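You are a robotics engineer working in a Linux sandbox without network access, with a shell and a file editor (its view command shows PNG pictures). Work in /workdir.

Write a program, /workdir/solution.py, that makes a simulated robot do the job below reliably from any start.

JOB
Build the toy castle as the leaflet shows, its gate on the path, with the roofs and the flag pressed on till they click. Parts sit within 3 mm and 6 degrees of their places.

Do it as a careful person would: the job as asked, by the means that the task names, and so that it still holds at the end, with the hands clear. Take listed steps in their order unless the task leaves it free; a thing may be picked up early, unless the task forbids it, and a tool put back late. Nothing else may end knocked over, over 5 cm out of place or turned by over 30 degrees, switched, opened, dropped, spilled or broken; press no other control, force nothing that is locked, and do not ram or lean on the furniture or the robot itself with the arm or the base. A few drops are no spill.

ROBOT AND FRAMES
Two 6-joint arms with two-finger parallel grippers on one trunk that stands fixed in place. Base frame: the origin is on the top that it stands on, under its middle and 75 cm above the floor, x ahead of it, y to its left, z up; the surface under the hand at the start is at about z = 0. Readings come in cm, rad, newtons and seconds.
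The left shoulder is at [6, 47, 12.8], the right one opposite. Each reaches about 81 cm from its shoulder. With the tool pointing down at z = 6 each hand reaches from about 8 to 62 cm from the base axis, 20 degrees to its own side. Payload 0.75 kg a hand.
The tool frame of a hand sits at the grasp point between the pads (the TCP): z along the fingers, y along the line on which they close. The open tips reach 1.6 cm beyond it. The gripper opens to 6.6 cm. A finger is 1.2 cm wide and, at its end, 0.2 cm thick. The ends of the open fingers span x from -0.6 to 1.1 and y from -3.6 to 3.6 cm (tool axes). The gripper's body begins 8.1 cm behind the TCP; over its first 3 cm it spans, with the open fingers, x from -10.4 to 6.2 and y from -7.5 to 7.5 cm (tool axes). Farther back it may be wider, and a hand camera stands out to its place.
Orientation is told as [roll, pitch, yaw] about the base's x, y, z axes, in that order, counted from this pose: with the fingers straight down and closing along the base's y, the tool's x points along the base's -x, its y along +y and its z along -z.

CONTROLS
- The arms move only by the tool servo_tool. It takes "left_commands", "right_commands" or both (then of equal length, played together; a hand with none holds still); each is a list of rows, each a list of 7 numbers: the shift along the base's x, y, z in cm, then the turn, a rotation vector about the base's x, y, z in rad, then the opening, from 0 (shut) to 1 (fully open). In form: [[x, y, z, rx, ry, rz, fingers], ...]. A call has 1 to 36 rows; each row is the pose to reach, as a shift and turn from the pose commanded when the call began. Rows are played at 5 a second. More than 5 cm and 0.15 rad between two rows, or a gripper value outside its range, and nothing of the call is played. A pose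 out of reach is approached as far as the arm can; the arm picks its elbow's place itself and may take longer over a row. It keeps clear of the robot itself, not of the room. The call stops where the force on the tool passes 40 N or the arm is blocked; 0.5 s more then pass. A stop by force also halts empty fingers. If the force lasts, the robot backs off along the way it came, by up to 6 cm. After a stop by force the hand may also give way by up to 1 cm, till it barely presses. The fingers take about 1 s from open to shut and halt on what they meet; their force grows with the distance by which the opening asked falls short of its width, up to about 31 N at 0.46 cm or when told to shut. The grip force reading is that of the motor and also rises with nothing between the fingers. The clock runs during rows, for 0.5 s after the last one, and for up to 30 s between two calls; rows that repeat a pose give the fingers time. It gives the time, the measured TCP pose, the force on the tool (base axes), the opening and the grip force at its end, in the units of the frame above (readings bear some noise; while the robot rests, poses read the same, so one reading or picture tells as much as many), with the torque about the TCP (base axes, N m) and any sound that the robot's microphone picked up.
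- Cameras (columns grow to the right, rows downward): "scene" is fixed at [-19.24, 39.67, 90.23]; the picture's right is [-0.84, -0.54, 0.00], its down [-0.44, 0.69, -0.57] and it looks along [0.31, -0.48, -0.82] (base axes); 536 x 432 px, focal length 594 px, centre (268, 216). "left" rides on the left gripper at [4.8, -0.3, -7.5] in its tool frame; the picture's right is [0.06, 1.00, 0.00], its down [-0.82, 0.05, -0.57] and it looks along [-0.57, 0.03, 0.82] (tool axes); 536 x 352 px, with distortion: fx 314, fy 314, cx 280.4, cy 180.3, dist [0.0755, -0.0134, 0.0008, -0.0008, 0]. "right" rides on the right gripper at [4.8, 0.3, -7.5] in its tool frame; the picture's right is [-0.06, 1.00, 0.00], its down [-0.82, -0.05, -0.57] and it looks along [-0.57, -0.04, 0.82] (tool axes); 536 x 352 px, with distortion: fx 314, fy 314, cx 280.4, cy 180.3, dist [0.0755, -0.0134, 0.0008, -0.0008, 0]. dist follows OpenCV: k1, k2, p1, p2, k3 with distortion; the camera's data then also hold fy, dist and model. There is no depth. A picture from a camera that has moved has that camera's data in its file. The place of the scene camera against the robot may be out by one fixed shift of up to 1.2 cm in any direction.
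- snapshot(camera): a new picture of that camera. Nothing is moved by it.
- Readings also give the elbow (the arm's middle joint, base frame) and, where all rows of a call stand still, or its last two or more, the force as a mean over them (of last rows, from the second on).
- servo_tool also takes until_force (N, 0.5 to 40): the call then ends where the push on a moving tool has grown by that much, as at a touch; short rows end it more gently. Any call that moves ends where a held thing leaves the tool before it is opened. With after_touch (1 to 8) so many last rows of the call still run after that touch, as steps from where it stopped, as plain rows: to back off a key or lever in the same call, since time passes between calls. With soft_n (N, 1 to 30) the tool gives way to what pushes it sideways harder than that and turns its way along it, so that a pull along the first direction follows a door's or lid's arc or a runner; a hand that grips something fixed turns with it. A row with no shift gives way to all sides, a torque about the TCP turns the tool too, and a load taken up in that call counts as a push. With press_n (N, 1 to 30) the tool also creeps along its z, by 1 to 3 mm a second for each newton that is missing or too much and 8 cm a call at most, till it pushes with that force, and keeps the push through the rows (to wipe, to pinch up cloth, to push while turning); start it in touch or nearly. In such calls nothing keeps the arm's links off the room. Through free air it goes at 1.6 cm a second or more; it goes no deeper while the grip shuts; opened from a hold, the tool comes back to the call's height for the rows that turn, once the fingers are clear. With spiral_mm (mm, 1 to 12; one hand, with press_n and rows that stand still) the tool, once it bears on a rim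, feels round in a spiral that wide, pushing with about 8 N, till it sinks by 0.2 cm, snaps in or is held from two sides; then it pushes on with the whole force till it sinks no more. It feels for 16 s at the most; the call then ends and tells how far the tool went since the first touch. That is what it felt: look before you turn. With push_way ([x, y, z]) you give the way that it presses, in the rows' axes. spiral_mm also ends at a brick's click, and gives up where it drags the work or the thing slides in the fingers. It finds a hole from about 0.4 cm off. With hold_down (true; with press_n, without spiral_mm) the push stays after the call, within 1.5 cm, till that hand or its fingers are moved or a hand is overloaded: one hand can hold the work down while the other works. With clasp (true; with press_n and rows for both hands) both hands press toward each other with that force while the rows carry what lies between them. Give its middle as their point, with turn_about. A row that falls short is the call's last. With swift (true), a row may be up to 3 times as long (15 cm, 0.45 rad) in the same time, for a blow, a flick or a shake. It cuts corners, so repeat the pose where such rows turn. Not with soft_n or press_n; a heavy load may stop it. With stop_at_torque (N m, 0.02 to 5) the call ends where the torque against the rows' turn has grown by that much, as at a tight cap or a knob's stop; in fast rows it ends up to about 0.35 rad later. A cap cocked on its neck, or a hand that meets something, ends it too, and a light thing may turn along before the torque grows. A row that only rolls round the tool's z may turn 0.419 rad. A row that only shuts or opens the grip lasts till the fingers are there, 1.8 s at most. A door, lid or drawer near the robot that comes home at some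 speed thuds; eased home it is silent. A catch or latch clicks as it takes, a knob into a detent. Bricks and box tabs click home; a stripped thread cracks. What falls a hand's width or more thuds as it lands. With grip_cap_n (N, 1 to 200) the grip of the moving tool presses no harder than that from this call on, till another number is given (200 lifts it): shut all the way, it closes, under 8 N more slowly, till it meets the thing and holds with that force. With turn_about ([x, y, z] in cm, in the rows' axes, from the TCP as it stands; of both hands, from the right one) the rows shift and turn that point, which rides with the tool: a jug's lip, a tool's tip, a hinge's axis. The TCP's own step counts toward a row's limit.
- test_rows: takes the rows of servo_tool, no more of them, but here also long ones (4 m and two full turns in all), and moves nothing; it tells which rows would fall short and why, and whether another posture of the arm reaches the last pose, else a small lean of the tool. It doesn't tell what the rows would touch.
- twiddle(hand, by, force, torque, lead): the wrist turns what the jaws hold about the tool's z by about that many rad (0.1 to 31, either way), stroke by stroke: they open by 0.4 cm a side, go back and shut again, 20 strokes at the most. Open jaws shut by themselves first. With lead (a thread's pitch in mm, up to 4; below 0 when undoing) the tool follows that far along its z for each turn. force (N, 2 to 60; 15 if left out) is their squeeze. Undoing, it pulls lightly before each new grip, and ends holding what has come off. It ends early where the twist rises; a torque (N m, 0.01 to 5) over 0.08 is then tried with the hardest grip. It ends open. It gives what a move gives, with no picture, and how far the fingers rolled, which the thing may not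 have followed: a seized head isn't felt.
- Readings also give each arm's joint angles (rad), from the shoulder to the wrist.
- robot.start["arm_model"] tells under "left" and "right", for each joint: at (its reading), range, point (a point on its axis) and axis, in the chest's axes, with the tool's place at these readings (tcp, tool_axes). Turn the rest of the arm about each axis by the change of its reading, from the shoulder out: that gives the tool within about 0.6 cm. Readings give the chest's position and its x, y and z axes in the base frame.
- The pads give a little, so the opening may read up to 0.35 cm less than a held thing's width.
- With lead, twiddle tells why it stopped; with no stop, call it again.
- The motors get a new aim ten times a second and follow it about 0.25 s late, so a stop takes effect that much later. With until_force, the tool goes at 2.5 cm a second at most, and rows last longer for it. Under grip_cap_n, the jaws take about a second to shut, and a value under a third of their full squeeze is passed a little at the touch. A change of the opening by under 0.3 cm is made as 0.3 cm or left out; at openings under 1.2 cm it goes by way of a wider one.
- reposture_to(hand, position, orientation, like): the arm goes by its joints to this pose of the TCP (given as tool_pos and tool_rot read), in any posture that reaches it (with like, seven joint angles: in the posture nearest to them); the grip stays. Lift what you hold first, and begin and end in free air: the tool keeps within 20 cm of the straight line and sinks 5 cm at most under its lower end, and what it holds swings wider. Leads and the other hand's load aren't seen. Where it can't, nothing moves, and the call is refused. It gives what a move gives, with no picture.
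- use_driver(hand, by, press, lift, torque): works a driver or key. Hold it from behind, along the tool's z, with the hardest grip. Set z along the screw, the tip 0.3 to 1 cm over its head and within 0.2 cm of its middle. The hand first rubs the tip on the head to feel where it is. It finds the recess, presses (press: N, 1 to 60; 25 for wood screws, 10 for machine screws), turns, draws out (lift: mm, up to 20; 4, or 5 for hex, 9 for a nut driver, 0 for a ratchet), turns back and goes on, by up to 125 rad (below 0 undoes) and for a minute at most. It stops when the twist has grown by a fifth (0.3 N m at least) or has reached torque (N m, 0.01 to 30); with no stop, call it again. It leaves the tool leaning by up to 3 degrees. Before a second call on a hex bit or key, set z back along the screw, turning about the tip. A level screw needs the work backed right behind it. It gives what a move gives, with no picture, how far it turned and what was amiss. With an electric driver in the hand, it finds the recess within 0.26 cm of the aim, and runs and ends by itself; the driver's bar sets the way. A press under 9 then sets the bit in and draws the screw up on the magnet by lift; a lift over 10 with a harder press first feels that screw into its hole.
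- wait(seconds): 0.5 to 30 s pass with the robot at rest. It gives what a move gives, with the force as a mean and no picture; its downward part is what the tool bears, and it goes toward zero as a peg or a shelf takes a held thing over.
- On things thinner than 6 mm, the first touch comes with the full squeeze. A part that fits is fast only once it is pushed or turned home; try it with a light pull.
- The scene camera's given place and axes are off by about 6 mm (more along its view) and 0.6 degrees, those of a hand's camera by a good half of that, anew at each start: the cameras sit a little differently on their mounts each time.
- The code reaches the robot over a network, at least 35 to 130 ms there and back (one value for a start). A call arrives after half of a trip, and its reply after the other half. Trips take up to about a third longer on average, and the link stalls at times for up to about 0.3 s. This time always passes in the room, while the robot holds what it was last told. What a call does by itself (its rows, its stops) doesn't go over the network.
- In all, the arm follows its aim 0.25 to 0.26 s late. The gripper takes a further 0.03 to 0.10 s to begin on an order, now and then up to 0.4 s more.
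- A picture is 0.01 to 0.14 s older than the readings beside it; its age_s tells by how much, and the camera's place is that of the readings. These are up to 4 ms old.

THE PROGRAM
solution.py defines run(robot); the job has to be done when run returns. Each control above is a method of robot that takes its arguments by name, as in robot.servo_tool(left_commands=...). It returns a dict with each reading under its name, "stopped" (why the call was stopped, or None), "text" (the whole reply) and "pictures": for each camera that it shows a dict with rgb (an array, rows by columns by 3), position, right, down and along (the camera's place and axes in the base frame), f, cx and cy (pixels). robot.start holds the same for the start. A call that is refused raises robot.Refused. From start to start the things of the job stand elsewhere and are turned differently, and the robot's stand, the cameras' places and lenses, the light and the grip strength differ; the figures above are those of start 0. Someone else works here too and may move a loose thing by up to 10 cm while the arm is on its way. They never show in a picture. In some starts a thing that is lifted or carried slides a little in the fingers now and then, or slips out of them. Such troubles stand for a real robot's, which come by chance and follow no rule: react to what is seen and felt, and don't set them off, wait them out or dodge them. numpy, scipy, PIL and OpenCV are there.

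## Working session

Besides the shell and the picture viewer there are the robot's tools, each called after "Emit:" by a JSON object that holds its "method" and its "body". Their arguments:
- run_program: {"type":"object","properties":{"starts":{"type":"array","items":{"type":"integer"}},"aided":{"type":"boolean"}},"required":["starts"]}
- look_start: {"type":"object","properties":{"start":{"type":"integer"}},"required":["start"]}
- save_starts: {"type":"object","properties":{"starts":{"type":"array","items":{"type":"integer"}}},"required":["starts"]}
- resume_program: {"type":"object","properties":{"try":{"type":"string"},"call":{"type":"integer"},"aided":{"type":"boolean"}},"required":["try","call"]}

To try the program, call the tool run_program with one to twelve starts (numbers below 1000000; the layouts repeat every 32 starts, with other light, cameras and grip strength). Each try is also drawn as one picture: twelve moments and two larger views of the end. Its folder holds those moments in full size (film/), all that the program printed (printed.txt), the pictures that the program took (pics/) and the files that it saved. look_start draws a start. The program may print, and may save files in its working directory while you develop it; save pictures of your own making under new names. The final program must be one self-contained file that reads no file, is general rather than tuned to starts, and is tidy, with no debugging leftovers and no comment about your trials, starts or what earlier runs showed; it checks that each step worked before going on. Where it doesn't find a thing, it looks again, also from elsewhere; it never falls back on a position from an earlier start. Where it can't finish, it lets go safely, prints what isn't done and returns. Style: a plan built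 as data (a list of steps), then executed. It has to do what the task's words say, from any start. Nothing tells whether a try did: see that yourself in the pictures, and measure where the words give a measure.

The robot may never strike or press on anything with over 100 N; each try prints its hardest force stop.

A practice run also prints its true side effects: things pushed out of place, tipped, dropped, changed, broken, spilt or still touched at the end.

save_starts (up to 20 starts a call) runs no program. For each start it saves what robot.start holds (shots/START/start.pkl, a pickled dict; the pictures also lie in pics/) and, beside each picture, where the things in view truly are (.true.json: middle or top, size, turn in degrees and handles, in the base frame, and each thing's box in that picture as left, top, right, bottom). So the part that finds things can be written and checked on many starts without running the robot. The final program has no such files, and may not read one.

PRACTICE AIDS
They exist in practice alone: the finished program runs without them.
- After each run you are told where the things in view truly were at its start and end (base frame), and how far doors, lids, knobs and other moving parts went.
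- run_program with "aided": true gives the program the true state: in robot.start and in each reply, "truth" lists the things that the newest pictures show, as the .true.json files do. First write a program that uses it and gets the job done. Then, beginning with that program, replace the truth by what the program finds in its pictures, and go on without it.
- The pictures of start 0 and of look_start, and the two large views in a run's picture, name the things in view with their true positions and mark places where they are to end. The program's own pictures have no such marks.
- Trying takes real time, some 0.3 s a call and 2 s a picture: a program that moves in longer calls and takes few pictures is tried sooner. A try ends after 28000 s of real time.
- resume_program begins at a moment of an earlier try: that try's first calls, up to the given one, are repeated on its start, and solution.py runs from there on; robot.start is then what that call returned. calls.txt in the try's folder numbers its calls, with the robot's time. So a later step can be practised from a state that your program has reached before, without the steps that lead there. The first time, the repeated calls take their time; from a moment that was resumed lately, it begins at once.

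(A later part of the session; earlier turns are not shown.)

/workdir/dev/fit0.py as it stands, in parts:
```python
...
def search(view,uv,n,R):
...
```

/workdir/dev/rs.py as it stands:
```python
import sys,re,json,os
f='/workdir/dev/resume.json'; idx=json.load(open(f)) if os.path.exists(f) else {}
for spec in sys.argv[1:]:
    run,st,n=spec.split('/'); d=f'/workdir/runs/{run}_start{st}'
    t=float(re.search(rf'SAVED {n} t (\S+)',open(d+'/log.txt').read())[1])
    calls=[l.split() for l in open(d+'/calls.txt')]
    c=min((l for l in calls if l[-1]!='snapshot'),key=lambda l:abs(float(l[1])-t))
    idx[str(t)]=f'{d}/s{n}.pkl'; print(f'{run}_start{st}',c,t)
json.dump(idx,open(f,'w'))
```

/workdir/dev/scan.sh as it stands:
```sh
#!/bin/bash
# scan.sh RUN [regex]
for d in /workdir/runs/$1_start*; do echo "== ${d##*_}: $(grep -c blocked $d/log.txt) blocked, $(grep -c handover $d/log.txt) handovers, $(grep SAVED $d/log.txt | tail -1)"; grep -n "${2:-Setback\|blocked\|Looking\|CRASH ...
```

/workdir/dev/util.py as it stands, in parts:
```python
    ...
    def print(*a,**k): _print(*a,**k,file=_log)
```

Emit:
{"method": "run_program", "body": {"starts": [309,316,317,318,319,320,321,322,323,324,325,326]}}

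```text
start 309: the program ran to its end; ended at 1043 s after 808 calls; force stops 0; side effects: none; picture: runs/060_start309/film.png
truly, at the start (base frame, cm): castle base middle [23.5, -2.1, 0.7], turned 130.0 degrees; short tower middle [16.2, 22.8, 3.9], turned -5.0 degrees; short tower middle [45.1, 35.1, 3.9], turned -60.0 degrees; castle wall middle [22.8, -25.6, 3.6], turned -102.0 degrees; castle wall middle [27.7, -26.6, 3.6], turned -102.0 degrees; gate wall middle [53.0, -26.8, 2.9], turned 154.0 degrees; portcullis middle [29.3, -37.6, 4.6], turned -102.0 degrees; tower roof middle [37.2, 21.3, 2.5], turned -164.0 degrees; tower roof middle [6.6, 27.8, 2.5], turned 89.0 degrees; tower roof middle [31.5, 31.2, 2.5], turned 73.0 degrees; toy flag middle [41.3, -16.3, 0.4], turned 117.0 degrees; leaflet middle [59.3, 3.9, 13.3], turned -97.0 degrees; slotted board middle [26.9, -30.4, 1.2], turned -102.0 degrees
truly, at the end (base frame, cm): castle base middle [23.5, -2.6, 0.7], turned 130.0 degrees; short tower middle [32.0, -4.0, 4.4], turned 160.0 degrees; short tower middle [23.7, 6.0, 4.4], turned -80.0 degrees; tall tower middle [19.2, -6.2, 5.7], turned 40.0 degrees; castle wall middle [25.5, -5.2, 4.0], turned 10.0 degrees; castle wall middle [21.4, -0.1, 4.0], turned -110.0 degrees; gate wall middle [27.8, 1.0, 4.2], turned -50.0 degrees; portcullis middle [27.8, 1.0, 5.0], turned -50.0 degrees; tower roof middle [32.0, -4.0, 10.2], turned 41.0 degrees; tower roof middle [23.7, 6.0, 10.2], turned 160.0 degrees; tower roof middle [19.2, -6.2, 12.8], turned 160.0 degrees; toy flag middle [20.1, -5.5, 17.2], turned 39.0 degrees; slotted board middle [26.6, -30.5, 1.2], turned -102.0 degrees

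start 316: the program ran to its end; ended at 1178 s after 879 calls; force stops 0; side effects: none; picture: runs/060_start316/film.png
truly, at the start (base frame, cm): castle base middle [21.8, 4.4, 0.7], turned 0.0 degrees; short tower middle [22.3, 33.0, 3.9], turned 86.0 degrees; short tower middle [-0.2, 26.5, 3.9], turned 61.0 degrees; tall tower middle [28.9, 25.2, 5.2], turned 82.0 degrees; castle wall middle [11.6, -21.5, 3.6], turned -95.0 degrees; castle wall middle [16.5, -21.9, 3.6], turned -95.0 degrees; gate wall middle [30.7, -18.4, 2.9], turned 98.0 degrees; portcullis middle [19.4, -32.7, 4.6], turned -95.0 degrees; tower roof middle [17.1, 23.5, 2.5], turned -57.0 degrees; tower roof middle [41.4, 35.5, 2.5], turned -12.0 degrees; tower roof middle [21.0, 53.7, 2.5], turned 23.0 degrees; toy flag middle [24.9, -29.8, 0.8], turned 41.0 degrees; leaflet middle [47.9, -3.7, 13.3], turned -90.0 degrees; slotted board middle [16.2, -25.8, 1.2], turned -95.0 degrees
truly, at the end (base frame, cm): castle base middle [21.9, 4.1, 0.7], turned -1.0 degrees; short tower middle [15.3, -1.5, 4.4], turned 31.0 degrees; short tower middle [28.3, -1.6, 4.4], turned 149.0 degrees; tall tower middle [21.9, 9.7, 5.7], turned -91.0 degrees; castle wall middle [18.6, 4.2, 4.0], turned -121.0 degrees; castle wall middle [25.1, 4.1, 4.0], turned -60.0 degrees; gate wall middle [21.7, -1.5, 4.2], turned 179.0 degrees; portcullis middle [21.7, -1.4, 5.0], turned 179.0 degrees; tower roof middle [15.3, -1.5, 10.2], turned -89.0 degrees; tower roof middle [28.3, -1.6, 10.2], turned -92.0 degrees; tower roof middle [21.9, 9.7, 12.8], turned -91.0 degrees; toy flag middle [21.9, 8.6, 17.2], turned -90.0 degrees; slotted board middle [15.5, -26.1, 1.2], turned -96.0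 degrees

start 317: the program ran to its end; ended at 1195 s after 919 calls; force stops 0; side effects: none; picture: runs/060_start317/film.png
truly, at the start (base frame, cm): castle base middle [19.6, -5.1, 0.7], turned 80.0 degrees; short tower middle [15.3, 22.1, 3.9], turned 71.0 degrees; short tower middle [47.5, 33.0, 3.9], turned 136.0 degrees; tall tower middle [42.3, 19.2, 5.2], turned -123.0 degrees; castle wall middle [19.4, -29.0, 3.6], turned -76.0 degrees; castle wall middle [24.2, -27.7, 3.6], turned -76.0 degrees; gate wall middle [40.3, -51.3, 2.9], turned -12.0 degrees; portcullis middle [30.5, -36.8, 4.6], turned -76.0 degrees; tower roof middle [24.1, 22.2, 2.5], turned -174.0 degrees; tower roof middle [11.5, 31.1, 2.5], turned 2.0 degrees; tower roof middle [31.1, 11.9, 2.5], turned -172.0 degrees; toy flag middle [43.4, -15.8, 0.4], turned 81.0 degrees; slotted board middle [25.2, -31.5, 1.2], turned -76.0 degrees; leaflet middle [59.1, -6.5, 13.3], turned -90.0 degrees
truly, at the end (base frame, cm): castle base middle [19.6, -5.1, 0.7], turned 81.0 degrees; short tower middle [24.0, -12.4, 4.4], turned 111.0 degrees; short tower middle [26.2, 0.3, 4.4], turned -129.0 degrees; tall tower middle [14.0, -4.3, 5.7], turned -9.0 degrees; castle wall middle [19.1, -8.3, 4.0], turned 141.0 degrees; castle wall middle [20.1, -2.0, 4.0], turned 21.0 degrees; gate wall middle [25.1, -6.0, 4.2], turned 81.0 degrees; portcullis middle [25.1, -6.0, 5.0], turned -99.0 degrees; tower roof middle [24.0, -12.4, 10.2], turned -69.0 degrees; tower roof middle [26.2, 0.3, 10.2], turned -129.0 degrees; tower roof middle [14.0, -4.3, 12.8], turned 51.0 degrees; toy flag middle [15.2, -4.4, 17.2], turned -9.0 degrees; slotted board middle [23.9, -32.7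, 1.2], turned -67.0 degrees

start 318: the program ran to its end; ended at 1067 s after 833 calls; force stops 0; side effects: none; picture: runs/060_start318/film.png
truly, at the start (base frame, cm): castle base middle [21.1, -6.4, 0.7], turned 82.0 degrees; short tower middle [41.4, 13.6, 3.9], turned 82.0 degrees; short tower middle [46.0, 32.1, 3.9], turned -90.0 degrees; tall tower middle [33.4, 24.5, 5.2], turned 107.0 degrees; castle wall middle [24.4, -29.9, 3.6], turned -88.0 degrees; castle wall middle [29.4, -29.7, 3.6], turned -88.0 degrees; gate wall middle [37.5, -14.1, 2.9], turned -91.0 degrees; portcullis middle [33.7, -40.0, 4.6], turned -88.0 degrees; tower roof middle [19.3, 10.0, 2.5], turned -174.0 degrees; tower roof middle [4.9, 14.9, 2.5], turned 93.0 degrees; tower roof middle [24.9, 39.1, 2.5], turned -94.0 degrees; toy flag middle [10.7, -32.1, 0.4], turned 71.0 degrees; leaflet middle [59.8, -10.4, 13.3], turned -98.0 degrees; slotted board middle [29.6, -33.6, 1.2], turned -88.0 degrees
truly, at the end (base frame, cm): castle base middle [21.1, -6.4, 0.7], turned 81.0 degrees; short tower middle [27.6, -0.9, 4.4], turned -129.0 degrees; short tower middle [25.7, -13.7, 4.4], turned 112.0 degrees; tall tower middle [15.5, -5.6, 5.7], turned -9.0 degrees; castle wall middle [20.5, -9.6, 4.0], turned -39.0 degrees; castle wall middle [21.5, -3.2, 4.0], turned -158.0 degrees; gate wall middle [26.6, -7.3, 4.2], turned -98.0 degrees; portcullis middle [26.5, -7.4, 5.0], turned -98.0 degrees; tower roof middle [25.7, -13.7, 10.2], turned -7.0 degrees; tower roof middle [27.6, -0.9, 10.2], turned 111.0 degrees; tower roof middle [15.5, -5.6, 12.8], turned -69.0 degrees; toy flag middle [16.6, -5.8, 17.2], turned -8.0 degrees; slotted board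 middle [29.1, -33.8, 1.2], turned -88.0 degrees

start 319: the program ran to its end; ended at 1283 s after 980 calls; force stops 0; side effects: none; picture: runs/060_start319/film.png
truly, at the start (base frame, cm): castle base middle [20.3, -0.8, 0.7], turned -119.0 degrees; short tower middle [12.6, 21.0, 3.9], turned 71.0 degrees; short tower middle [36.4, 40.8, 3.9], turned 71.0 degrees; tall tower middle [38.2, 22.8, 5.2], turned 161.0 degrees; castle wall middle [19.1, -26.2, 3.6], turned -87.0 degrees; castle wall middle [24.1, -25.9, 3.6], turned -87.0 degrees; gate wall middle [39.7, -36.3, 2.9], turned 173.0 degrees; portcullis middle [28.5, -36.0, 4.6], turned -87.0 degrees; tower roof middle [25.1, 19.0, 2.5], turned -89.0 degrees; tower roof middle [24.6, 27.5, 2.5], turned 38.0 degrees; tower roof middle [20.3, 37.4, 2.5], turned 115.0 degrees; toy flag middle [11.4, -30.8, 0.4], turned 161.0 degrees; leaflet middle [54.2, -5.0, 13.3], turned -82.0 degrees; slotted board middle [24.3, -29.8, 1.2], turned -87.0 degrees
truly, at the end (base frame, cm): castle base middle [20.6, -1.1, 0.7], turned -118.0 degrees; short tower middle [18.6, 7.2, 4.4], turned -88.0 degrees; short tower middle [12.6, -4.3, 4.4], turned 32.0 degrees; tall tower middle [25.6, -3.7, 5.7], turned 151.0 degrees; castle wall middle [22.1, 1.8, 4.0], turned 123.0 degrees; castle wall middle [19.1, -3.9, 4.0], turned -177.0 degrees; gate wall middle [15.6, 1.5, 4.2], turned 62.0 degrees; portcullis middle [15.5, 1.5, 5.0], turned -117.0 degrees; tower roof middle [18.6, 7.2, 10.2], turned 152.0 degrees; tower roof middle [12.6, -4.3, 10.2], turned 93.0 degrees; tower roof middle [25.6, -3.7, 12.8], turned -89.0 degrees; toy flag middle [24.5, -3.1, 17.2], turned 152.0 degrees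; slotted board middle [23.9, -29.9, 1.2], turned -87.0 degrees

start 320: the program ran to its end; ended at 1172 s after 850 calls; force stops 0; side effects: none; picture: runs/060_start320/film.png
truly, at the start (base frame, cm): castle base middle [26.9, -5.2, 0.7], turned 169.0 degrees; short tower middle [33.3, 12.7, 3.9], turned -153.0 degrees; short tower middle [38.5, 38.5, 3.9], turned 137.0 degrees; tall tower middle [9.3, 2.7, 5.2], turned -165.0 degrees; castle wall middle [28.7, -27.1, 3.6], turned -86.0 degrees; castle wall middle [33.7, -26.8, 3.6], turned -86.0 degrees; gate wall middle [9.9, -22.4, 2.9], turned 79.0 degrees; portcullis middle [38.3, -36.8, 4.6], turned -86.0 degrees; tower roof middle [46.0, 26.9, 2.5], turned 130.0 degrees; tower roof middle [19.9, 16.3, 2.5], turned 117.0 degrees; tower roof middle [27.4, 27.6, 2.5], turned -93.0 degrees; toy flag middle [26.6, -39.3, 0.9], turned -105.0 degrees; slotted board middle [34.0, -30.6, 1.2], turned -86.0 degrees; leaflet middle [54.9, -13.0, 13.3], turned -86.0 degrees
truly, at the end (base frame, cm): castle base middle [27.0, -5.4, 0.7], turned 169.0 degrees; short tower middle [34.4, -1.1, 4.4], turned -161.0 degrees; short tower middle [21.6, 1.3, 4.4], turned -41.0 degrees; tall tower middle [25.9, -10.9, 5.7], turned 79.0 degrees; castle wall middle [30.2, -5.9, 4.0], turned -131.0 degrees; castle wall middle [23.8, -4.8, 4.0], turned -70.0 degrees; gate wall middle [27.9, 0.1, 4.2], turned 169.0 degrees; portcullis middle [27.9, 0.1, 5.0], turned 169.0 degrees; tower roof middle [21.6, 1.3, 10.2], turned 139.0 degrees; tower roof middle [34.4, -1.1, 10.2], turned -100.0 degrees; tower roof middle [25.9, -10.9, 12.8], turned -100.0 degrees; toy flag middle [26.1, -9.8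, 17.2], turned 79.0 degrees; slotted board middle [33.7, -30.8, 1.2], turned -86.0 degrees

start 321: the program ran to its end; ended at 1136 s after 883 calls; force stops 0; side effects: none; picture: runs/060_start321/film.png
truly, at the start (base frame, cm): castle base middle [26.4, -2.9, 0.7], turned -87.0 degrees; short tower middle [42.5, 12.3, 3.9], turned 165.0 degrees; short tower middle [31.9, 29.5, 3.9], turned -112.0 degrees; tall tower middle [29.1, 21.7, 5.2], turned -69.0 degrees; castle wall middle [25.3, -29.5, 3.6], turned -90.0 degrees; castle wall middle [30.3, -29.5, 3.6], turned -90.0 degrees; gate wall middle [8.2, -30.6, 2.9], turned -39.0 degrees; portcullis middle [34.2, -39.9, 4.6], turned -90.0 degrees; tower roof middle [11.2, 7.6, 2.5], turned -91.0 degrees; tower roof middle [23.5, 30.4, 2.5], turned -102.0 degrees; tower roof middle [46.5, 37.6, 2.5], turned -72.0 degrees; toy flag middle [42.3, -41.2, 0.4], turned -99.0 degrees; leaflet middle [59.6, -12.2, 13.3], turned -89.0 degrees; slotted board middle [30.3, -33.4, 1.2], turned -90.0 degrees
truly, at the end (base frame, cm): castle base middle [27.0, -3.4, 0.7], turned -86.0 degrees; short tower middle [20.9, 2.7, 4.4], turned -55.0 degrees; short tower middle [21.8, -10.3, 4.4], turned 63.0 degrees; tall tower middle [32.6, -3.0, 5.7], turned -177.0 degrees; castle wall middle [26.8, -0.1, 4.0], turned 153.0 degrees; castle wall middle [27.2, -6.7, 4.0], turned 34.0 degrees; gate wall middle [21.4, -3.7, 4.2], turned -87.0 degrees; portcullis middle [21.5, -3.7, 5.0], turned 93.0 degrees; tower roof middle [20.9, 2.7, 10.2], turned -175.0 degrees; tower roof middle [21.8, -10.3, 10.2], turned -117.0 degrees; tower roof middle [32.6, -3.0, 12.8], turned -117.0 degrees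; toy flag middle [31.4, -3.1, 17.2], turned -176.0 degrees; slotted board middle [30.0, -33.5, 1.2], turned -91.0 degrees

start 322: the program ran to its end; ended at 1253 s after 963 calls; force stops 0; side effects: none; picture: runs/060_start322/film.png
truly, at the start (base frame, cm): castle base middle [30.1, -7.9, 0.7], turned -105.0 degrees; short tower middle [47.5, 17.3, 3.9], turned -1.0 degrees; short tower middle [39.6, 26.7, 3.9], turned -3.0 degrees; tall tower middle [54.8, 28.6, 5.2], turned -173.0 degrees; castle wall middle [28.4, -33.2, 3.6], turned -74.0 degrees; castle wall middle [33.2, -31.8, 3.6], turned -74.0 degrees; gate wall middle [15.1, -18.8, 2.9], turned 168.0 degrees; portcullis middle [39.8, -40.7, 4.6], turned -74.0 degrees; tower roof middle [21.2, 9.7, 2.5], turned -164.0 degrees; tower roof middle [29.1, 24.9, 2.5], turned -106.0 degrees; tower roof middle [28.7, 37.1, 2.5], turned 103.0 degrees; toy flag middle [15.7, -28.4, 0.4], turned -127.0 degrees; leaflet middle [56.4, -13.5, 13.3], turned -88.0 degrees; slotted board middle [34.3, -35.5, 1.2], turned -74.0 degrees
truly, at the end (base frame, cm): castle base middle [30.1, -7.8, 0.7], turned -104.0 degrees; short tower middle [26.2, -0.2, 4.4], turned -73.0 degrees; short tower middle [23.1, -12.7, 4.4], turned 46.0 degrees; tall tower middle [35.6, -9.1, 5.7], turned 166.0 degrees; castle wall middle [31.0, -4.6, 4.0], turned 136.0 degrees; castle wall middle [29.4, -10.9, 4.0], turned 16.0 degrees; gate wall middle [24.7, -6.5, 4.2], turned 76.0 degrees; portcullis middle [24.8, -6.5, 5.0], turned -105.0 degrees; tower roof middle [26.2, -0.2, 10.2], turned 107.0 degrees; tower roof middle [23.1, -12.7, 10.2], turned 166.0 degrees; tower roof middle [35.6,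 -9.1, 12.8], turned 106.0 degrees; toy flag middle [34.5, -8.8, 17.2], turned 165.0 degrees; slotted board middle [33.9, -35.6, 1.2], turned -74.0 degrees

start 323: the program ran to its end; ended at 1116 s after 848 calls; force stops 0; side effects: none; picture: runs/060_start323/film.png
truly, at the start (base frame, cm): castle base middle [27.7, -4.8, 0.7], turned -91.0 degrees; short tower middle [28.7, 44.0, 3.9], turned 149.0 degrees; short tower middle [33.6, 26.0, 3.9], turned -109.0 degrees; tall tower middle [24.3, 21.4, 5.2], turned -10.0 degrees; castle wall middle [21.0, -35.8, 3.6], turned -75.0 degrees; castle wall middle [25.9, -34.5, 3.6], turned -75.0 degrees; gate wall middle [17.9, -17.7, 2.9], turned 178.0 degrees; portcullis middle [32.3, -43.5, 4.6], turned -75.0 degrees; tower roof middle [11.1, 3.5, 2.5], turned -171.0 degrees; tower roof middle [16.5, 28.4, 2.5], turned -94.0 degrees; tower roof middle [28.3, 12.9, 2.5], turned -129.0 degrees; toy flag middle [45.5, -48.2, 0.4], turned -146.0 degrees; leaflet middle [58.5, 4.0, 13.3], turned -81.0 degrees; slotted board middle [26.9, -38.2, 1.2], turned -75.0 degrees
truly, at the end (base frame, cm): castle base middle [27.9, -5.1, 0.7], turned -90.0 degrees; short tower middle [22.3, -11.6, 4.4], turned 59.0 degrees; short tower middle [22.3, 1.4, 4.4], turned -58.0 degrees; tall tower middle [33.5, -5.0, 5.7], turned -180.0 degrees; castle wall middle [28.0, -1.8, 4.0], turned 150.0 degrees; castle wall middle [28.0, -8.3, 4.0], turned 31.0 degrees; gate wall middle [22.3, -5.1, 4.2], turned 90.0 degrees; portcullis middle [22.3, -5.1, 5.0], turned 90.0 degrees; tower roof middle [22.3, 1.4, 10.2], turned -178.0 degrees; tower roof middle [22.3, -11.6, 10.2], turned -61.0 degrees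; tower roof middle [33.5, -5.0, 12.8], turned 0.0 degrees; toy flag middle [32.4, -5.1, 17.2], turned -179.0 degrees; slotted board middle [26.5, -38.4, 1.2], turned -75.0 degrees

start 324: the program ran to its end; ended at 1022 s after 796 calls; force stops 0; side effects: none; picture: runs/060_start324/film.png
truly, at the start (base frame, cm): castle base middle [24.1, -4.9, 0.7], turned -93.0 degrees; short tower middle [36.6, 19.7, 3.9], turned -10.0 degrees; short tower middle [33.0, 9.4, 3.9], turned -179.0 degrees; tall tower middle [23.7, 16.3, 5.2], turned 114.0 degrees; castle wall middle [23.9, -31.2, 3.6], turned -95.0 degrees; castle wall middle [28.9, -31.7, 3.6], turned -95.0 degrees; gate wall middle [24.4, -19.7, 2.9], turned -27.0 degrees; portcullis middle [31.7, -42.4, 4.6], turned -95.0 degrees; tower roof middle [14.7, 14.5, 2.5], turned -110.0 degrees; tower roof middle [9.0, 22.8, 2.5], turned 89.0 degrees; tower roof middle [21.6, 32.4, 2.5], turned -132.0 degrees; toy flag middle [36.4, -18.4, 0.4], turned 72.0 degrees; leaflet middle [52.5, -14.1, 13.3], turned -89.0 degrees; slotted board middle [28.5, -35.6, 1.2], turned -95.0 degrees
truly, at the end (base frame, cm): castle base middle [24.2, -5.2, 0.7], turned -92.0 degrees; short tower middle [18.4, -11.6, 4.4], turned 59.0 degrees; short tower middle [18.8, 1.4, 4.4], turned -62.0 degrees; tall tower middle [29.8, -5.4, 5.7], turned 178.0 degrees; castle wall middle [24.3, -1.9, 4.0], turned 149.0 degrees; castle wall middle [24.1, -8.5, 4.0], turned 29.0 degrees; gate wall middle [18.5, -5.1, 4.2], turned -92.0 degrees; portcullis middle [18.6, -5.1, 5.0], turned 88.0 degrees; tower roof middle [18.8, 1.4, 10.2], turned -122.0 degrees; tower roof middle [18.4, -11.6, 10.2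], turned 119.0 degrees; tower roof middle [29.8, -5.4, 12.8], turned -122.0 degrees; toy flag middle [28.7, -5.3, 17.2], turned 178.0 degrees; slotted board middle [28.2, -35.6, 1.2], turned -96.0 degrees; leaflet middle [52.5, -14.1, 13.3], turned -89.0 degrees

start 325: the program ran to its end; ended at 1517 s after 1190 calls; force stops 0; side effects: none; picture: runs/060_start325/film.png
truly, at the start (base frame, cm): castle base middle [25.8, -5.4, 0.7], turned 147.0 degrees; short tower middle [30.7, 38.1, 3.9], turned -171.0 degrees; short tower middle [13.8, 35.6, 3.9], turned -177.0 degrees; tall tower middle [34.6, 19.8, 5.2], turned 133.0 degrees; castle wall middle [29.8, -29.9, 3.6], turned -102.0 degrees; castle wall middle [34.7, -30.9, 3.6], turned -102.0 degrees; gate wall middle [10.6, -10.6, 2.9], turned -155.0 degrees; portcullis middle [36.3, -41.9, 4.6], turned -102.0 degrees; tower roof middle [28.2, 30.1, 2.5], turned 54.0 degrees; tower roof middle [42.5, 37.7, 2.5], turned -108.0 degrees; tower roof middle [26.7, 19.8, 2.5], turned 98.0 degrees; toy flag middle [31.5, -18.5, 0.4], turned 10.0 degrees; slotted board middle [33.9, -34.7, 1.2], turned -102.0 degrees; leaflet middle [56.9, 1.0, 13.3], turned -76.0 degrees
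truly, at the end (base frame, cm): castle base middle [25.6, -5.4, 0.7], turned 148.0 degrees; short tower middle [34.1, -4.0, 4.4], turned 178.0 degrees; short tower middle [23.1, 2.8, 4.4], turned -62.0 degrees; tall tower middle [22.6, -10.2, 5.7], turned 59.0 degrees; castle wall middle [28.4, -7.1, 4.0], turned -152.0 degrees; castle wall middle [22.9, -3.7, 4.0], turned -92.0 degrees; gate wall middle [28.6, -0.6, 4.2], turned -32.0 degrees; portcullis middle [28.6, -0.7, 5.0], turned -31.0 degrees; tower roof middle [34.1, -4.0, 10.2], turned -122.0 degrees; tower roof middle [23.1, 2.8, 10.2], turned 179.0 degrees; tower roof middle [22.6, -10.2, 12.8], turned 120.0 degrees; toy flag middle [23.3, -9.2, 17.2], turned 58.0 degrees; slotted board middle [33.7, -34.8, 1.2], turned -102.0 degrees

start 326: the program ran to its end; ended at 1176 s after 949 calls; force stops 0; side effects: none; picture: runs/060_start326/film.png
truly, at the start (base frame, cm): castle base middle [27.3, -10.2, 0.7], turned -4.0 degrees; short tower middle [26.5, 6.0, 3.9], turned -135.0 degrees; short tower middle [48.5, 25.4, 3.9], turned 106.0 degrees; tall tower middle [33.5, 23.4, 5.2], turned 32.0 degrees; castle wall middle [26.8, -29.1, 3.6], turned -91.0 degrees; castle wall middle [31.8, -29.2, 3.6], turned -91.0 degrees; gate wall middle [11.9, -28.4, 2.9], turned 31.0 degrees; portcullis middle [35.5, -39.7, 4.6], turned -91.0 degrees; tower roof middle [39.1, 33.7, 2.5], turned -18.0 degrees; tower roof middle [21.8, 16.9, 2.5], turned -168.0 degrees; tower roof middle [10.1, 19.3, 2.5], turned -14.0 degrees; toy flag middle [23.6, -51.6, 0.4], turned 98.0 degrees; leaflet middle [54.0, -12.3, 13.3], turned -93.0 degrees; slotted board middle [31.8, -33.1,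 1.2], turned -91.0 degrees
truly, at the end (base frame, cm): castle base middle [28.0, -9.9, 0.7], turned -4.0 degrees; short tower middle [21.1, -15.1, 4.4], turned 27.0 degrees; short tower middle [34.1, -16.1, 4.4], turned 146.0 degrees; tall tower middle [28.4, -4.4, 5.7], turned -94.0 degrees; castle wall middle [24.8, -9.7, 4.0], turned -124.0 degrees; castle wall middle [31.3, -10.2, 4.0], turned 116.0 degrees; gate wall middle [27.7, -15.5, 4.2], turned -4.0 degrees; portcullis middle [27.7, -15.6, 5.0], turned -4.0 degrees; tower roof middle [34.1, -16.1, 10.2], turned -153.0 degrees; tower roof middle [21.1, -15.1, 10.2], turned -93.0 degrees; tower roof middle [28.4, -4.4, 12.8], turned 26.0 degrees; toy flag middle [28.4, -5.5, 17.2], turned -94.0 degrees; slotted board middle [31.6, -33.2, 1.2], turned -92.0 degrees
```

```bash
cd /workdir; dev/scan.sh 060; python3 - <<'EOF'
import glob,re
rows=[]
for f in sorted(glob.glob('/workdir/runs/060_*/log.txt')):
    step=''
    L=open(f).read().splitlines()
    for i,l in enumerate(L):
        if l.startswith('====='): step=l[6:20]
        if 'unmoved' in l:
            for h,c in re.findall(r'(\d+)/(\d+)',l):
                h,c=int(h),int(c)
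                rows.append(((h+12)/max(c,1),h,c,f.split('/')[3],step,i,L[i-1][:70]))
rows.sort()
print(len(rows))
for r in rows[:25]: print(r)
g=[]
for f in sorted(glob.glob('/workdir/runs/060_*/log.txt')):
    for l in open(f):
        m=re.search(r'watch \[([^\]]*)\]',l)
        if m:
            v=[float(x) for x in m[1].split()]
            if len(v)>2: g.append((min(v[2:]),f.split('/')[3],l[:60]))
g.sort(); print(g[:8])
EOF
```

```text
== start309: 0 blocked, 1 handovers, SAVED 11 t 1018.6 cpu 106 things 14
== start316: 0 blocked, 1 handovers, SAVED 12 t 1154.3 cpu 128 things 14
267: put down [ 17.5 -10.5 0. -0. 0. -4.84]
276:Setback: the left wall has to be gripped anew
== start317: 1 blocked, 2 handovers, SAVED 11 t 1164.2 cpu 129 things 14
431: blocked at 5.86
== start318: 0 blocked, 2 handovers, SAVED 11 t 1036.2 cpu 112 things 14
== start319: 4 blocked, 2 handovers, SAVED 11 t 1253.5 cpu 128 things 14
181: blocked at 0.72
336: blocked at 9.47
353: blocked at 8.46
525: blocked at 4.46
== start320: 0 blocked, 1 handovers, SAVED 12 t 1145.3 cpu 120 things 14
127: put down [ 37.5 -12.5 0. 0. -0. 117.41]
138:Setback: the tall tower has to be gripped anew, squarely
== start321: 1 blocked, 0 handovers, SAVED 12 t 1105.2 cpu 124 things 14
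32:===== clearing dark roof left 1.2583948568008707 6.190634833367747
44: put down [ 17.5 13.5 0. 0. -0. -14.97]
286: blocked at 6.46
511:Setback: the dark roof is not where it was
== start322: 0 blocked, 2 handovers, SAVED 14 t 1229.4 cpu 145 things 14
563:Setback: no way to look at the flag
569:Setback: no way to look at the flag
653:Setback: the flag does not sit right
== start323: 2 blocked, 0 handovers, SAVED 11 t 1083.6 cpu 110 things 14
400: blocked at 5.91
416: blocked at 5.89
== start324: 0 blocked, 0 handovers, SAVED 11 t 986.8 cpu 109 things 14
== start325: 10 blocked, 2 handovers, SAVED 12 t 1490.7 cpu 180 things 14
232: blocked at 6.59
252: blocked at 8.77
280: blocked at 8.25
306: blocked at 8.65
471: blocked at 6.52
493: blocked at 6.73
516: blocked at 6.97
545: blocked at 6.16
569: blocked at 6.37
655: blocked at 5.55
859:Setback: the way is out of reach
== start326: 3 blocked, 1 handovers, SAVED 11 t 1144.7 cpu 116 things 14
358: blocked at 7.04
529: blocked at 0.73
602: blocked at 0.61
655: reply left 1026.5 {'stopped in row 5 (left hand)': 'the held thing left the tool; the commanded pose is now the measured one'
656:Setback: the left arm was stopped: stopped in row 5 (left hand): the held thing left the tool; the commanded pose is now the m
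1358
(0.4416403785488959, 128, 317, '060_start325', 'gate pick righ', 592, '   [118] t1010 watch [0.78 0.77 0.89 0.85] [-0.01 -0.02  0.06  0.08  0')
(0.4725274725274725, 160, 364, '060_start325', 'gate pick righ', 576, '   [115] t991 watch [0.79 0.76 0.88 0.78] [ 0.1   0.   -0.01 -0.26 -0.')
(0.4804928131416838, 222, 487, '060_start325', 'gate pick righ', 611, '   [121] t1028 seated gate 0.87 0.12 [ 0.07 -0.04  0.09  0.06  0.15 -1')
(0.48265895953757226, 155, 346, '060_start325', 'gate pick righ', 573, '   [112] t978 watch [0.78 0.74 0.86 0.82] [-0.36 -0.02  0.11  0.69 -0.')
(0.5405405405405406, 48, 111, '060_start325', 'gate pick righ', 543, '   [97] t910 watch [0.8  0.74 0.56 0.83] [  3.5   -0.32   0.07  -0.65 ')
(0.6571428571428571, 57, 105, '060_start325', 'flag pick righ', 878, '   [159] t1467 watch [0.75 0.72 0.68] [-0.3   0.02 -0.04  0.01  0.19  ')
(0.6628056628056628, 503, 777, '060_start325', 'red roof pick ', 810, '   [151] t1330 watch [0.76 0.71 0.81] [ 0.   -0.2   0.06 -0.28 -1.15  ')
(0.6660869565217391, 371, 575, '060_start317', 'portcullis pic', 477, '   [77] t819 seated portcullis 0.56 0.17 [ 0.13  0.17  0.1   0.95 -0.6')
(0.6735632183908046, 281, 435, '060_start321', 'gate pick righ', 404, '   [66] t719 watch [0.89 0.77 0.88 0.88] [-0.05 -0.04 -0.07  0.21  0.0')
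(0.6762225969645869, 389, 593, '060_start321', 'gate pick righ', 421, '   [69] t735 seated gate 0.9 0.1 [-0.01  0.03  0.04 -1.33  0.   -0.29]')
(0.6778656126482213, 331, 506, '060_start317', 'portcullis pic', 429, '   [68] t762 watch [0.69 0.85 0.87] [-0.04 -0.05  0.89 -0.26  0.45  1.')
(0.6795180722891566, 270, 415, '060_start321', 'right wall pic', 284, '   [44] t560 watch [0.82 0.81 0.85 0.86] [-1.23 -0.1   0.08 -0.66  7.2')
(0.6864988558352403, 288, 437, '060_start321', 'right wall pic', 327, '   [56] t620 watch [0.73 0.81 0.91 0.9 ] [-0.01  0.03  0.07 -0.22 -0.1')
(0.6894117647058824, 281, 425, '060_start325', 'portcullis pic', 653, '   [128] t1099 watch [0.76 0.78 0.8 ] [-0.04  0.04  0.71 -0.33 -0.17  ')
(0.6938775510204082, 328, 490, '060_start321', 'gate pick righ', 382, '   [63] t695 watch [0.89 0.78 0.88 0.87] [ 0.13 -0.07  0.07  0.1  -0.5')
(0.696969696969697, 195, 297, '060_start325', 'left wall pick', 348, '   [59] t631 watch [0.87 0.86 0.9  0.88] [-0.02 -0.22  0.04 -0.92  0.2')
(0.7022222222222222, 304, 450, '060_start318', 'right wall pic', 297, '   [45] t552 seated right wall 0.82 0.11 [ 0.05 -0.05  0.09 -0.34 -0.0')
(0.7038724373576309, 297, 439, '060_start325', 'portcullis pic', 674, '   [134] t1128 watch [0.77 0.81 0.82] [-0.04  0.01  0.   -0.05 -0.18 -')
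(0.7090909090909091, 378, 550, '060_start325', 'right roof pic', 766, '   [146] t1268 watch [0.64 0.73 0.79] [-0.02 -0.17  0.04 -0.61 -0.94 -')
(0.711864406779661, 282, 413, '060_start316', 'right roof pic', 511, '   [76] t923 watch [0.73 0.81 0.8 ] [ 0.08 -0.1   0.02 -0.92 -0.28  0.')
(0.7134020618556701, 334, 485, '060_start317', 'portcullis pic', 455, '   [74] t797 watch [0.75 0.81 0.87] [-0.1  -0.02 -0.    0.31  0.78  0.')
(0.714041095890411, 405, 584, '060_start317', 'portcullis pic', 432, '   [71] t769 watch [0.68 0.82 0.91] [-0.02 -0.05 -1.03 -0.42 -0.11 -0.')
(0.714064914992272, 450, 647, '060_start325', 'gate pick righ', 543, '   [97] t910 watch [0.8  0.74 0.56 0.83] [  3.5   -0.32   0.07  -0.65 ')
(0.7168576104746317, 426, 611, '060_start318', 'red roof pick ', 504, '   [79] t864 watch [0.77 0.79 0.89] [ 0.03 -0.03 -0.23 -0.08  0.09  0.')
(0.7182203389830508, 327, 472, '060_start321', 'right wall pic', 345, '   [59] t637 seated right wall 0.85 0.15 [-0.06 -0.1  -0.08  0.65  1.0')
[(0.56, '060_start325', '   [97] t910 watch [0.8  0.74 0.56 0.83] [  3.5   -0.32   0.'), (0.64, '060_start325', '   [82] t816 watch [0.86 0.76 0.64 0.84] [-1.08  0.16  0.19 '), (0.68, '060_start325', '   [159] t1467 watch [0.75 0.72 0.68] [-0.3   0.02 -0.04  0.'), (0.72, '060_start320', '   [88] t1116 watch [0.9  0.79 0.72] [ 0.14  0.03  0.06 -0.3'), (0.73, '060_start317', '   [91] t1004 watch [0.7  0.76 0.73] [ 0.2  -0.09 -0.49  2.7'), (0.73, '060_start318', '   [74] t802 watch [0.7  0.78 0.73] [ 0.15  0.2   0.15  0.27'), (0.73, '060_start325', '   [162] t1483 watch [0.81 0.75 0.73] [-0.07  0.03 -0.04 -0.'), (0.74, '060_start321', '   [83] t848 watch [0.75 0.79 0.74] [ 0.13  0.01  0.37  0.7 ')]
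```

```bash
cd /workdir && python3 dev/rs.py 059/309/0 059/309/1; F='^  *-\?[0-9.]* *-\?[0-9.]* z\|unmoved'; sed -n '555,700p' runs/060_start322/log.txt | grep -v "$F" | cut -c1-160; echo; sed -n '640,720p' runs/060_start326/log.txt | cut -c1-160
```

```text
059_start309 ['70', '151.6', 's', 'servo_tool'] 151.6
059_start309 ['132', '225.5', 's', 'servo_tool'] 225.5
    p   0.1  -0.3 z -0.1 P 16.7 w5.12 [  6. -10.  17.] [-14.  -6.   2.]
    p   0.1  -0.2 z -0.2 P 16.7 w5.12 [ 5. -8. 18.] [-18.  -8.   2.]
    p   0.1  -0.3 z -0.2 P 17.9 w5.12 [ 7. -9. 19.] [-21.  -9.   2.]
    p   0.2  -0.6 z -0.4 P 18.8 w5.12 [ 5. -8. 20.] [-26. -10.   2.]
   reply left 943.1 {'heard': 'snap'}
    p   0.4  -0.8 z -0.4 P 18.6 w5.12 [ 6. -7. 19.] [-29. -12.   3.]
SAVED 10 t 946.9 cpu 102 things 14
===== flag pick right 6.8 [ -0.19   1.36   2.31  86.95 -75.16  66.23]
Setback: no way to look at the flag
  stand base 0.85 [ 0.06  0.2  -0.06 -0.02  0.01 -0.43]
  stand board 0.82 [ 0.   -0.24 -0.1   0.03 -0.06 -0.42]
  note [ 16. -28.] 0.85 lead inf flag [ 18.8  -29.25   0.67  52.27 -99.89 -93.37] views 2
SAVED 11 t 964.2 cpu 106 things 14
===== flag pick right 6.1 [  0.     1.32   0.69  80.18 -80.18  61.52]
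Setback: no way to look at the flag
  stand base 0.84 [-0.08  0.14 -0.01  0.   -0.02 -0.33]
  stand board 0.92 [ 0.02  0.08  0.08  0.   -0.02  0.09]
  note [ 16. -28.] 0.88 lead inf flag [ 18.88 -29.28   0.81  55.65 -98.83 -96.22] views 2
SAVED 12 t 974.5 cpu 110 things 14
===== flag pick right 7.0 [ -0.16   1.18   1.18  73.21  84.9  -56.87]
   [82] t980 spot 0.84 0.85 [-0.08 -0.05  0.08 -0.64  0.29  0.31]
   [83] t983 spot 0.83 0.84 [-0.02 -0.09  0.02 -0.1   0.01  0.9 ]
   gripped 1.19 1.3 [ 0.02  0.03 -0.05  0.31 -0.18 -0.57] 33.1
  put 3.8 0.0
   [84] t1020 watch [0.88 0.8  0.78] [-0.11  0.4  -0.08  0.92 -0.32 -9.86]
  put 4.2 0.0
   [87] t1028 watch [0.89 0.74 0.76] [ 0.03 -0.13  0.03  0.09 -0.52 -0.62]
   [90] t1049 watch [0.85 0.78 0.82] [0.   0.03 0.01 0.45 0.61 1.42]
   sunk 0.17 False
    p   0.9   0.5 z  0.1 P 12.8 w1.19 [-5. -2. 13.] [ 6. -1. -1.]
    p   0.9   0.7 z  0.1 P 13.2 w1.19 [-1.  0. 14.] [ 9. -6.  0.]
    p   0.6   0.3 z -0.0 P 13.9 w1.19 [-0.  3. 14.] [12. -8. -1.]
    p   0.1  -0.3 z -0.3 P 14.4 w1.19 [ 1.  3. 15.] [ 14. -10.   0.]
    p   0.5  -0.1 z -0.3 P 15.5 w1.19 [-0.  1. 16.] [ 19. -11.  -1.]
    p   0.3   0.1 z -0.4 P 17.5 w1.19 [ 1.  0. 18.] [ 26. -11.  -3.]
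    p   0.3   0.3 z -0.4 P 18.8 w1.22 [-0.  1. 19.] [ 31. -13.  -3.]
    p   0.3   0.6 z -0.6 P 20.9 w1.22 [-1.  0. 21.] [ 34. -15.  -3.]
    p   0.2   0.5 z -0.6 P 21.7 w1.22 [ 1.  1. 22.] [ 39. -17.  -3.]
    p  -0.1   0.5 z -0.6 P 22.9 w1.22 [ 1.  2. 24.] [ 44. -18.  -3.]
    p  -0.1   0.4 z -0.6 P 24.0 w1.22 [ 0.  1. 24.] [ 47. -21.  -2.]
    p  -0.0   0.4 z -0.7 P 25.1 w1.22 [-1.  1. 26.] [ 51. -22.  -2.]
    p   0.0   0.2 z -0.7 P 26.1 w1.22 [ 0.  2. 27.] [ 55. -25.  -1.]
    p   0.2   0.0 z -0.9 P 29.0 w1.22 [-1.  2. 30.] [ 60. -27.  -0.]
    p   0.8   0.0 z -0.9 P 28.0 w1.22 [-3. -1. 27.] [ 51.  -4. -10.]
    p   0.6   0.2 z -1.0 P 28.4 w1.22 [ 0.  2. 28.] [48. -7. -9.]
    p   0.4   0.3 z -1.1 P 30.2 w1.22 [ 3.  2. 30.] [ 47. -13.  -8.]
   [93] t1073 seated flag 0.92 0.2 [-0.06 -0.17  0.13  0.21  0.07  1.83]
Setback: the flag does not sit right
  stand base 0.79 [ 0.    0.17 -0.14  0.19 -0.01  0.23]
  stand board 0.81 [-0.01 -0.04  0.    0.01 -0.    0.27]
SAVED 13 t 1089.3 cpu 127 things 14
===== flag pick right 0.4 [  0.04   0.     3.33 178.46   0.   -23.49]
   [95] t1096 spot 0.72 0.78 [-0.05 -0.06  0.01 -0.16  0.45 -0.15]
   [96] t1099 spot 0.65 0.74 [ 0.05 -0.03  0.08  0.16  0.13 -0.21]
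   gripped 0.36 0.48 [-0.05  0.07 -0.19  0.07 -0.05  0.23] 32.8
  put 0.3 0.0
   [97] t1120 watch [0.71 0.87 0.83] [ 0.14 -0.16 -0.1  -0.72 -0.18 55.53]
  handover 7.1 [ 0.   -0.25 -0.7  -0.    0.   90.  ] [ 39.15  18.3   26.43  74.39 -92.57  71.84]
   [100] t1136 spot 0.44 0.0 [-0.11 -0.22 -0.2  -0.74 -0.94  0.63]
   [101] t1140 spot 0.56 0.0 [-0.13 -0.02  0.1  -0.43  0.17  0.21]
   gripped 1.19 1.3 [ 0.03  0.01  0.06  0.01 -0.08  0.26] 33.0
  handover 3.9 [  0.11   0.     3.57 178.46   0.   -23.49] [ 33.08  19.62  23.86  44.46 -92.9  113.37]
   [102] t1163 spot 0.69 0.7 [  0.34   0.12   0.11  -0.49   0.63 -61.86]
   [103] t1168 spot 0.84 0.84 [-0.06  0.08  0.18  0.99  0.56  0.37]
   gripped 0.36 0.48 [-0.05  0.05  0.05 -0.03 -0.35  0.04] 33.2
  put 0.3 0.0
   [104] t1197 watch [0.69 0.86 0.82] [-0.04 -0.08  0.05  0.69 -0.47  1.  ]

       -0.2  -0.5 z  20.6 b 1.7 P  9.4/ 4.9 [-5.  5. -4.]
       -0.3  -0.9 z  20.4 b 3.9 P 11.4/ 4.9 [-10.   5.  -5.]
       -0.6  -0.5 z  20.2 b 6.7 P 12.8/ 4.9 [-15.   3.  -6.]
    p   0.1  -0.2 z -0.1 P 14.6 w3.48 [  6. -13.  16.] [-4. -1.  0.]
    p   0.4  -0.8 z -0.2 P 15.1 w3.5 [  6. -13.  16.] [-9. -3.  1.]
    p   0.2  -0.5 z -0.3 P 16.3 w3.5 [  5. -13.  17.] [-14.  -5.   1.]
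    p   0.1  -0.5 z -0.4 P 17.0 w3.5 [  4. -13.  18.] [-19.  -7.   0.]
    p   0.1  -0.4 z -0.5 P 17.7 w3.53 [  4. -13.  19.] [-22.  -9.   1.]
    p   0.1  -0.3 z -0.7 P 18.3 w3.55 [  4. -13.  19.] [-27. -10.   1.]
    p   0.1  -0.2 z -0.9 P 18.8 w3.55 [  4. -13.  20.] [-31. -12.   1.]
    p   0.1  -0.2 z -1.0 P 20.5 w3.55 [  4. -12.  21.] [-34. -14.   0.]
    p   0.3  -0.5 z -1.2 P 20.6 w3.58 [  4. -12.  21.] [-38. -16.   1.]
    p   0.3  -0.4 z -1.3 P 21.8 w3.58 [  4. -10.  23.] [-42. -17.   1.]
   reply left 1024.6 {'heard': 'snap'}
    p  -0.1  -0.4 z -2.5 P 23.3 w3.6 [  4. -11.  24.] [-44. -17.   0.]
   reply left 1026.5 {'stopped in row 5 (left hand)': 'the held thing left the tool; the commanded pose is now the measured one'}
Setback: the left arm was stopped: stopped in row 5 (left hand): the held thing left the tool; the commanded pose is now the measured one
  stand base 0.81 [ 0.07 -0.    0.04  0.12  0.06 -0.22]
  stand board 0.82 [-0.26 -0.09 -0.    0.    0.   -0.39]
SAVED 10 t 1041.0 cpu 101 things 14
===== flag pick right 5.5 [  0.     1.3    0.85  69.28  69.28 -69.28]
   [91] t1050 spot 0.78 0.82 [-0.02 -0.14  0.04 -0.8   0.64  2.09]
   [92] t1053 spot 0.82 0.84 [-0.03  0.01 -0.06 -0.36 -0.46  0.06]
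        0.3   3.5 z  29.8 b 0.0 P -1.6/ 0.0 [-1. 13.  6.]
        1.8   2.4 z  29.7 b 0.0 P -3.9/ 0.0 [-0.  4. -0.]
        4.9   2.2 z  27.9 b 2.1 P  1.6/ 1.6 [-1. -5. -3.]
        3.9   2.3 z  27.1 b 1.2 P  3.0/ 3.0 [-0. -2. -3.]
        0.9   1.8 z  23.8 b 1.6 P  2.7/ 3.0 [ 1. -0. -5.]
        1.6   2.2 z  20.1 b 1.9 P  3.5/ 3.5 [ -0. -10.  -6.]
        0.3   1.5 z  17.8 b 0.4 P  0.8/ 3.5 [-1.  4. -2.]
        1.5   1.1 z  15.1 b 1.5 P  1.9/ 3.5 [-1.  6.  2.]
        1.9   0.6 z  11.4 b 1.7 P  4.7/ 4.7 [-2.  1.  4.]
        0.9   0.9 z   7.9 b 2.0 P  4.1/ 4.7 [-2.  2.  4.]
        0.5   0.7 z   6.5 b 1.5 P  4.6/ 4.7 [-3.  2.  6.]
       -0.1  -0.3 z   3.4 b 2.2 P  4.6/ 4.7 [-4.  2.  3.]
       -0.2  -0.5 z   2.3 b 2.0 P  4.2/ 4.7 [-3.  2.  1.]
       -0.2   0.4 z   1.8 b 2.6 P  4.6/ 4.7 [-4.  3.  1.]
        0.5   0.3 z   0.7 b 2.4 P  3.7/ 4.7 [-4.  3.  3.]
        0.5   0.1 z  -0.4 b 2.2 P  4.5/ 4.7 [-4.  1.  3.]
        0.3   0.0 z   1.2 b 0.0 P  4.3/ 4.7 [-4.  2.  4.]
        0.0   0.1 z  -0.0 b 0.0 P  4.3/ 4.7 [-4.  3.  0.]
   gripped 1.2 1.3 [-0.01  0.01  0.    0.22  0.18 -0.02] 30.4
  handover 4.5 [ -0.77   0.     5.23 173.87   0.    46.59] [  35.05   11.24   15.08   36.03  -57.24 -159.56]
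   [93] t1079 spot 0.82 0.82 [ 0.14  0.19 -0.05 -0.14 -0.37  6.14]
   [94] t1083 spot 0.87 0.85 [-0.04 -0.01  0.17 -0.23 -0.48 -0.22]
        2.0  15.8 z  16.8 b 1.1 P  3.0/ 3.0 [2. 2. 2.]
        1.8  11.2 z  13.8 b 2.1 P  4.6/ 4.6 [-1. -2.  2.]
        1.3   6.4 z   8.6 b 1.4 P  5.0/ 5.0 [-1. -2.  1.]
        0.6   4.1 z   2.4 b 1.6 P  5.1/ 5.1 [-1. -3.  2.]
       -0.8   0.9 z  -0.6 b 0.3 P  3.9/ 5.1 [ 1. -2. -3.]
       -1.0  -0.1 z   1.8 b 0.0 P  2.5/ 5.1 [ 1. -2. -2.]
       -0.3  -0.5 z  -1.1 b 0.0 P  2.0/ 5.1 [ 4.  3. -0.]
   gripped 0.36 0.48 [ 0.01  0.03  0.12 -0.23  0.14 -0.13] 31.2
  put 0.5 0.0
   [95] t1113 watch [0.82 0.76 0.75] [-0.22 -0.08 -0.04  0.01  1.94  0.17]
   unmoved 566/779 493/599 533/699
        0.9   1.0 z   2.5 b 0.3 P  1.8/ 1.8 [8. 5. 4.]
        1.3   0.6 z   1.5 b 0.9 P  1.0/ 1.8 [7. 5. 6.]
       -0.5   0.3 z  -1.1 b 0.0 P  2.1/ 2.1 [8. 5. 5.]
       -0.3  -0.1 z   7.3 b 1.1 P  1.4/ 2.1 [6. 4. 6.]
       -0.1  -0.0 z   6.3 b 1.6 P  2.1/ 2.1 [5. 3. 6.]
       -0.2  -0.1 z   5.4 b 2.3 P  1.8/ 2.1 [5. 3. 5.]
       -0.6  -0.4 z   4.1 b 2.7 P  2.3/ 2.3 [4. 3. 3.]
       -0.4  -0.1 z   3.8 b 2.7 P  2.0/ 2.3 [3. 3. 2.]
        0.4  -0.4 z   3.5 b 4.3 P  2.2/ 2.3 [ 1. -0.  2.]
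       -0.2   0.8 z  -1.3 b 1.7 P  2.0/ 2.3 [5. 1. 1.]
       -0.2   0.8 z  -1.4 b 1.9 P  0.9/ 2.3 [5. 1. 1.]
       -0.2   0.8 z  -1.2 b 2.3 P -3.1/ 2.3 [4. 1. 1.]
       -0.2   0.7 z  -0.9 b 2.9 P -3.0/ 2.3 [3. 1. 1.]
   [98] t1130 watch [0.85 0.76 0.74] [ 0.05 -0.05 -0.14 -0.01 -0.5  -0.02]
   unmoved 824/1063 584/768 498/665
       -0.3  -0.5 z   2.0 b 2.4 P -0.8/ 2.3 [-10.  -3.  -0.]
        0.4  -1.3 z   1.6 b 4.5 P  2.0/ 2.3 [-14.  -5.   2.]
       -0.6  -0.1 z  -1.6 b 5.2 P  3.0/ 3.0 [-10.  -2.   1.]
       -0.8  -0.3 z  14.6 b 0.2 P  5.7/ 5.7 [-11.  -1.   1.]
       -1.1   0.5 z  14.3 b 1.9 P -0.9/ 5.7 [-8.  1. -0.]
       -0.9   0.6 z  14.5 b 4.6 P -1.0/ 5.7 [-8.  1. -0.]
       -0.3   0.5 z  14.9 b 8.2 P  0.0/ 5.7 [-10.  -1.  -2.]
        1.4  -1.8 z  15.8 b12.3 P  4.9/ 5.7 [-20.  -9.  -1.]
   reply left 1140.8 {'heard': 'snap'}
        0.8  -1.0 z  13.5 b13.1 P  8.4/ 8.4 [-16.  -6.   0.]
```

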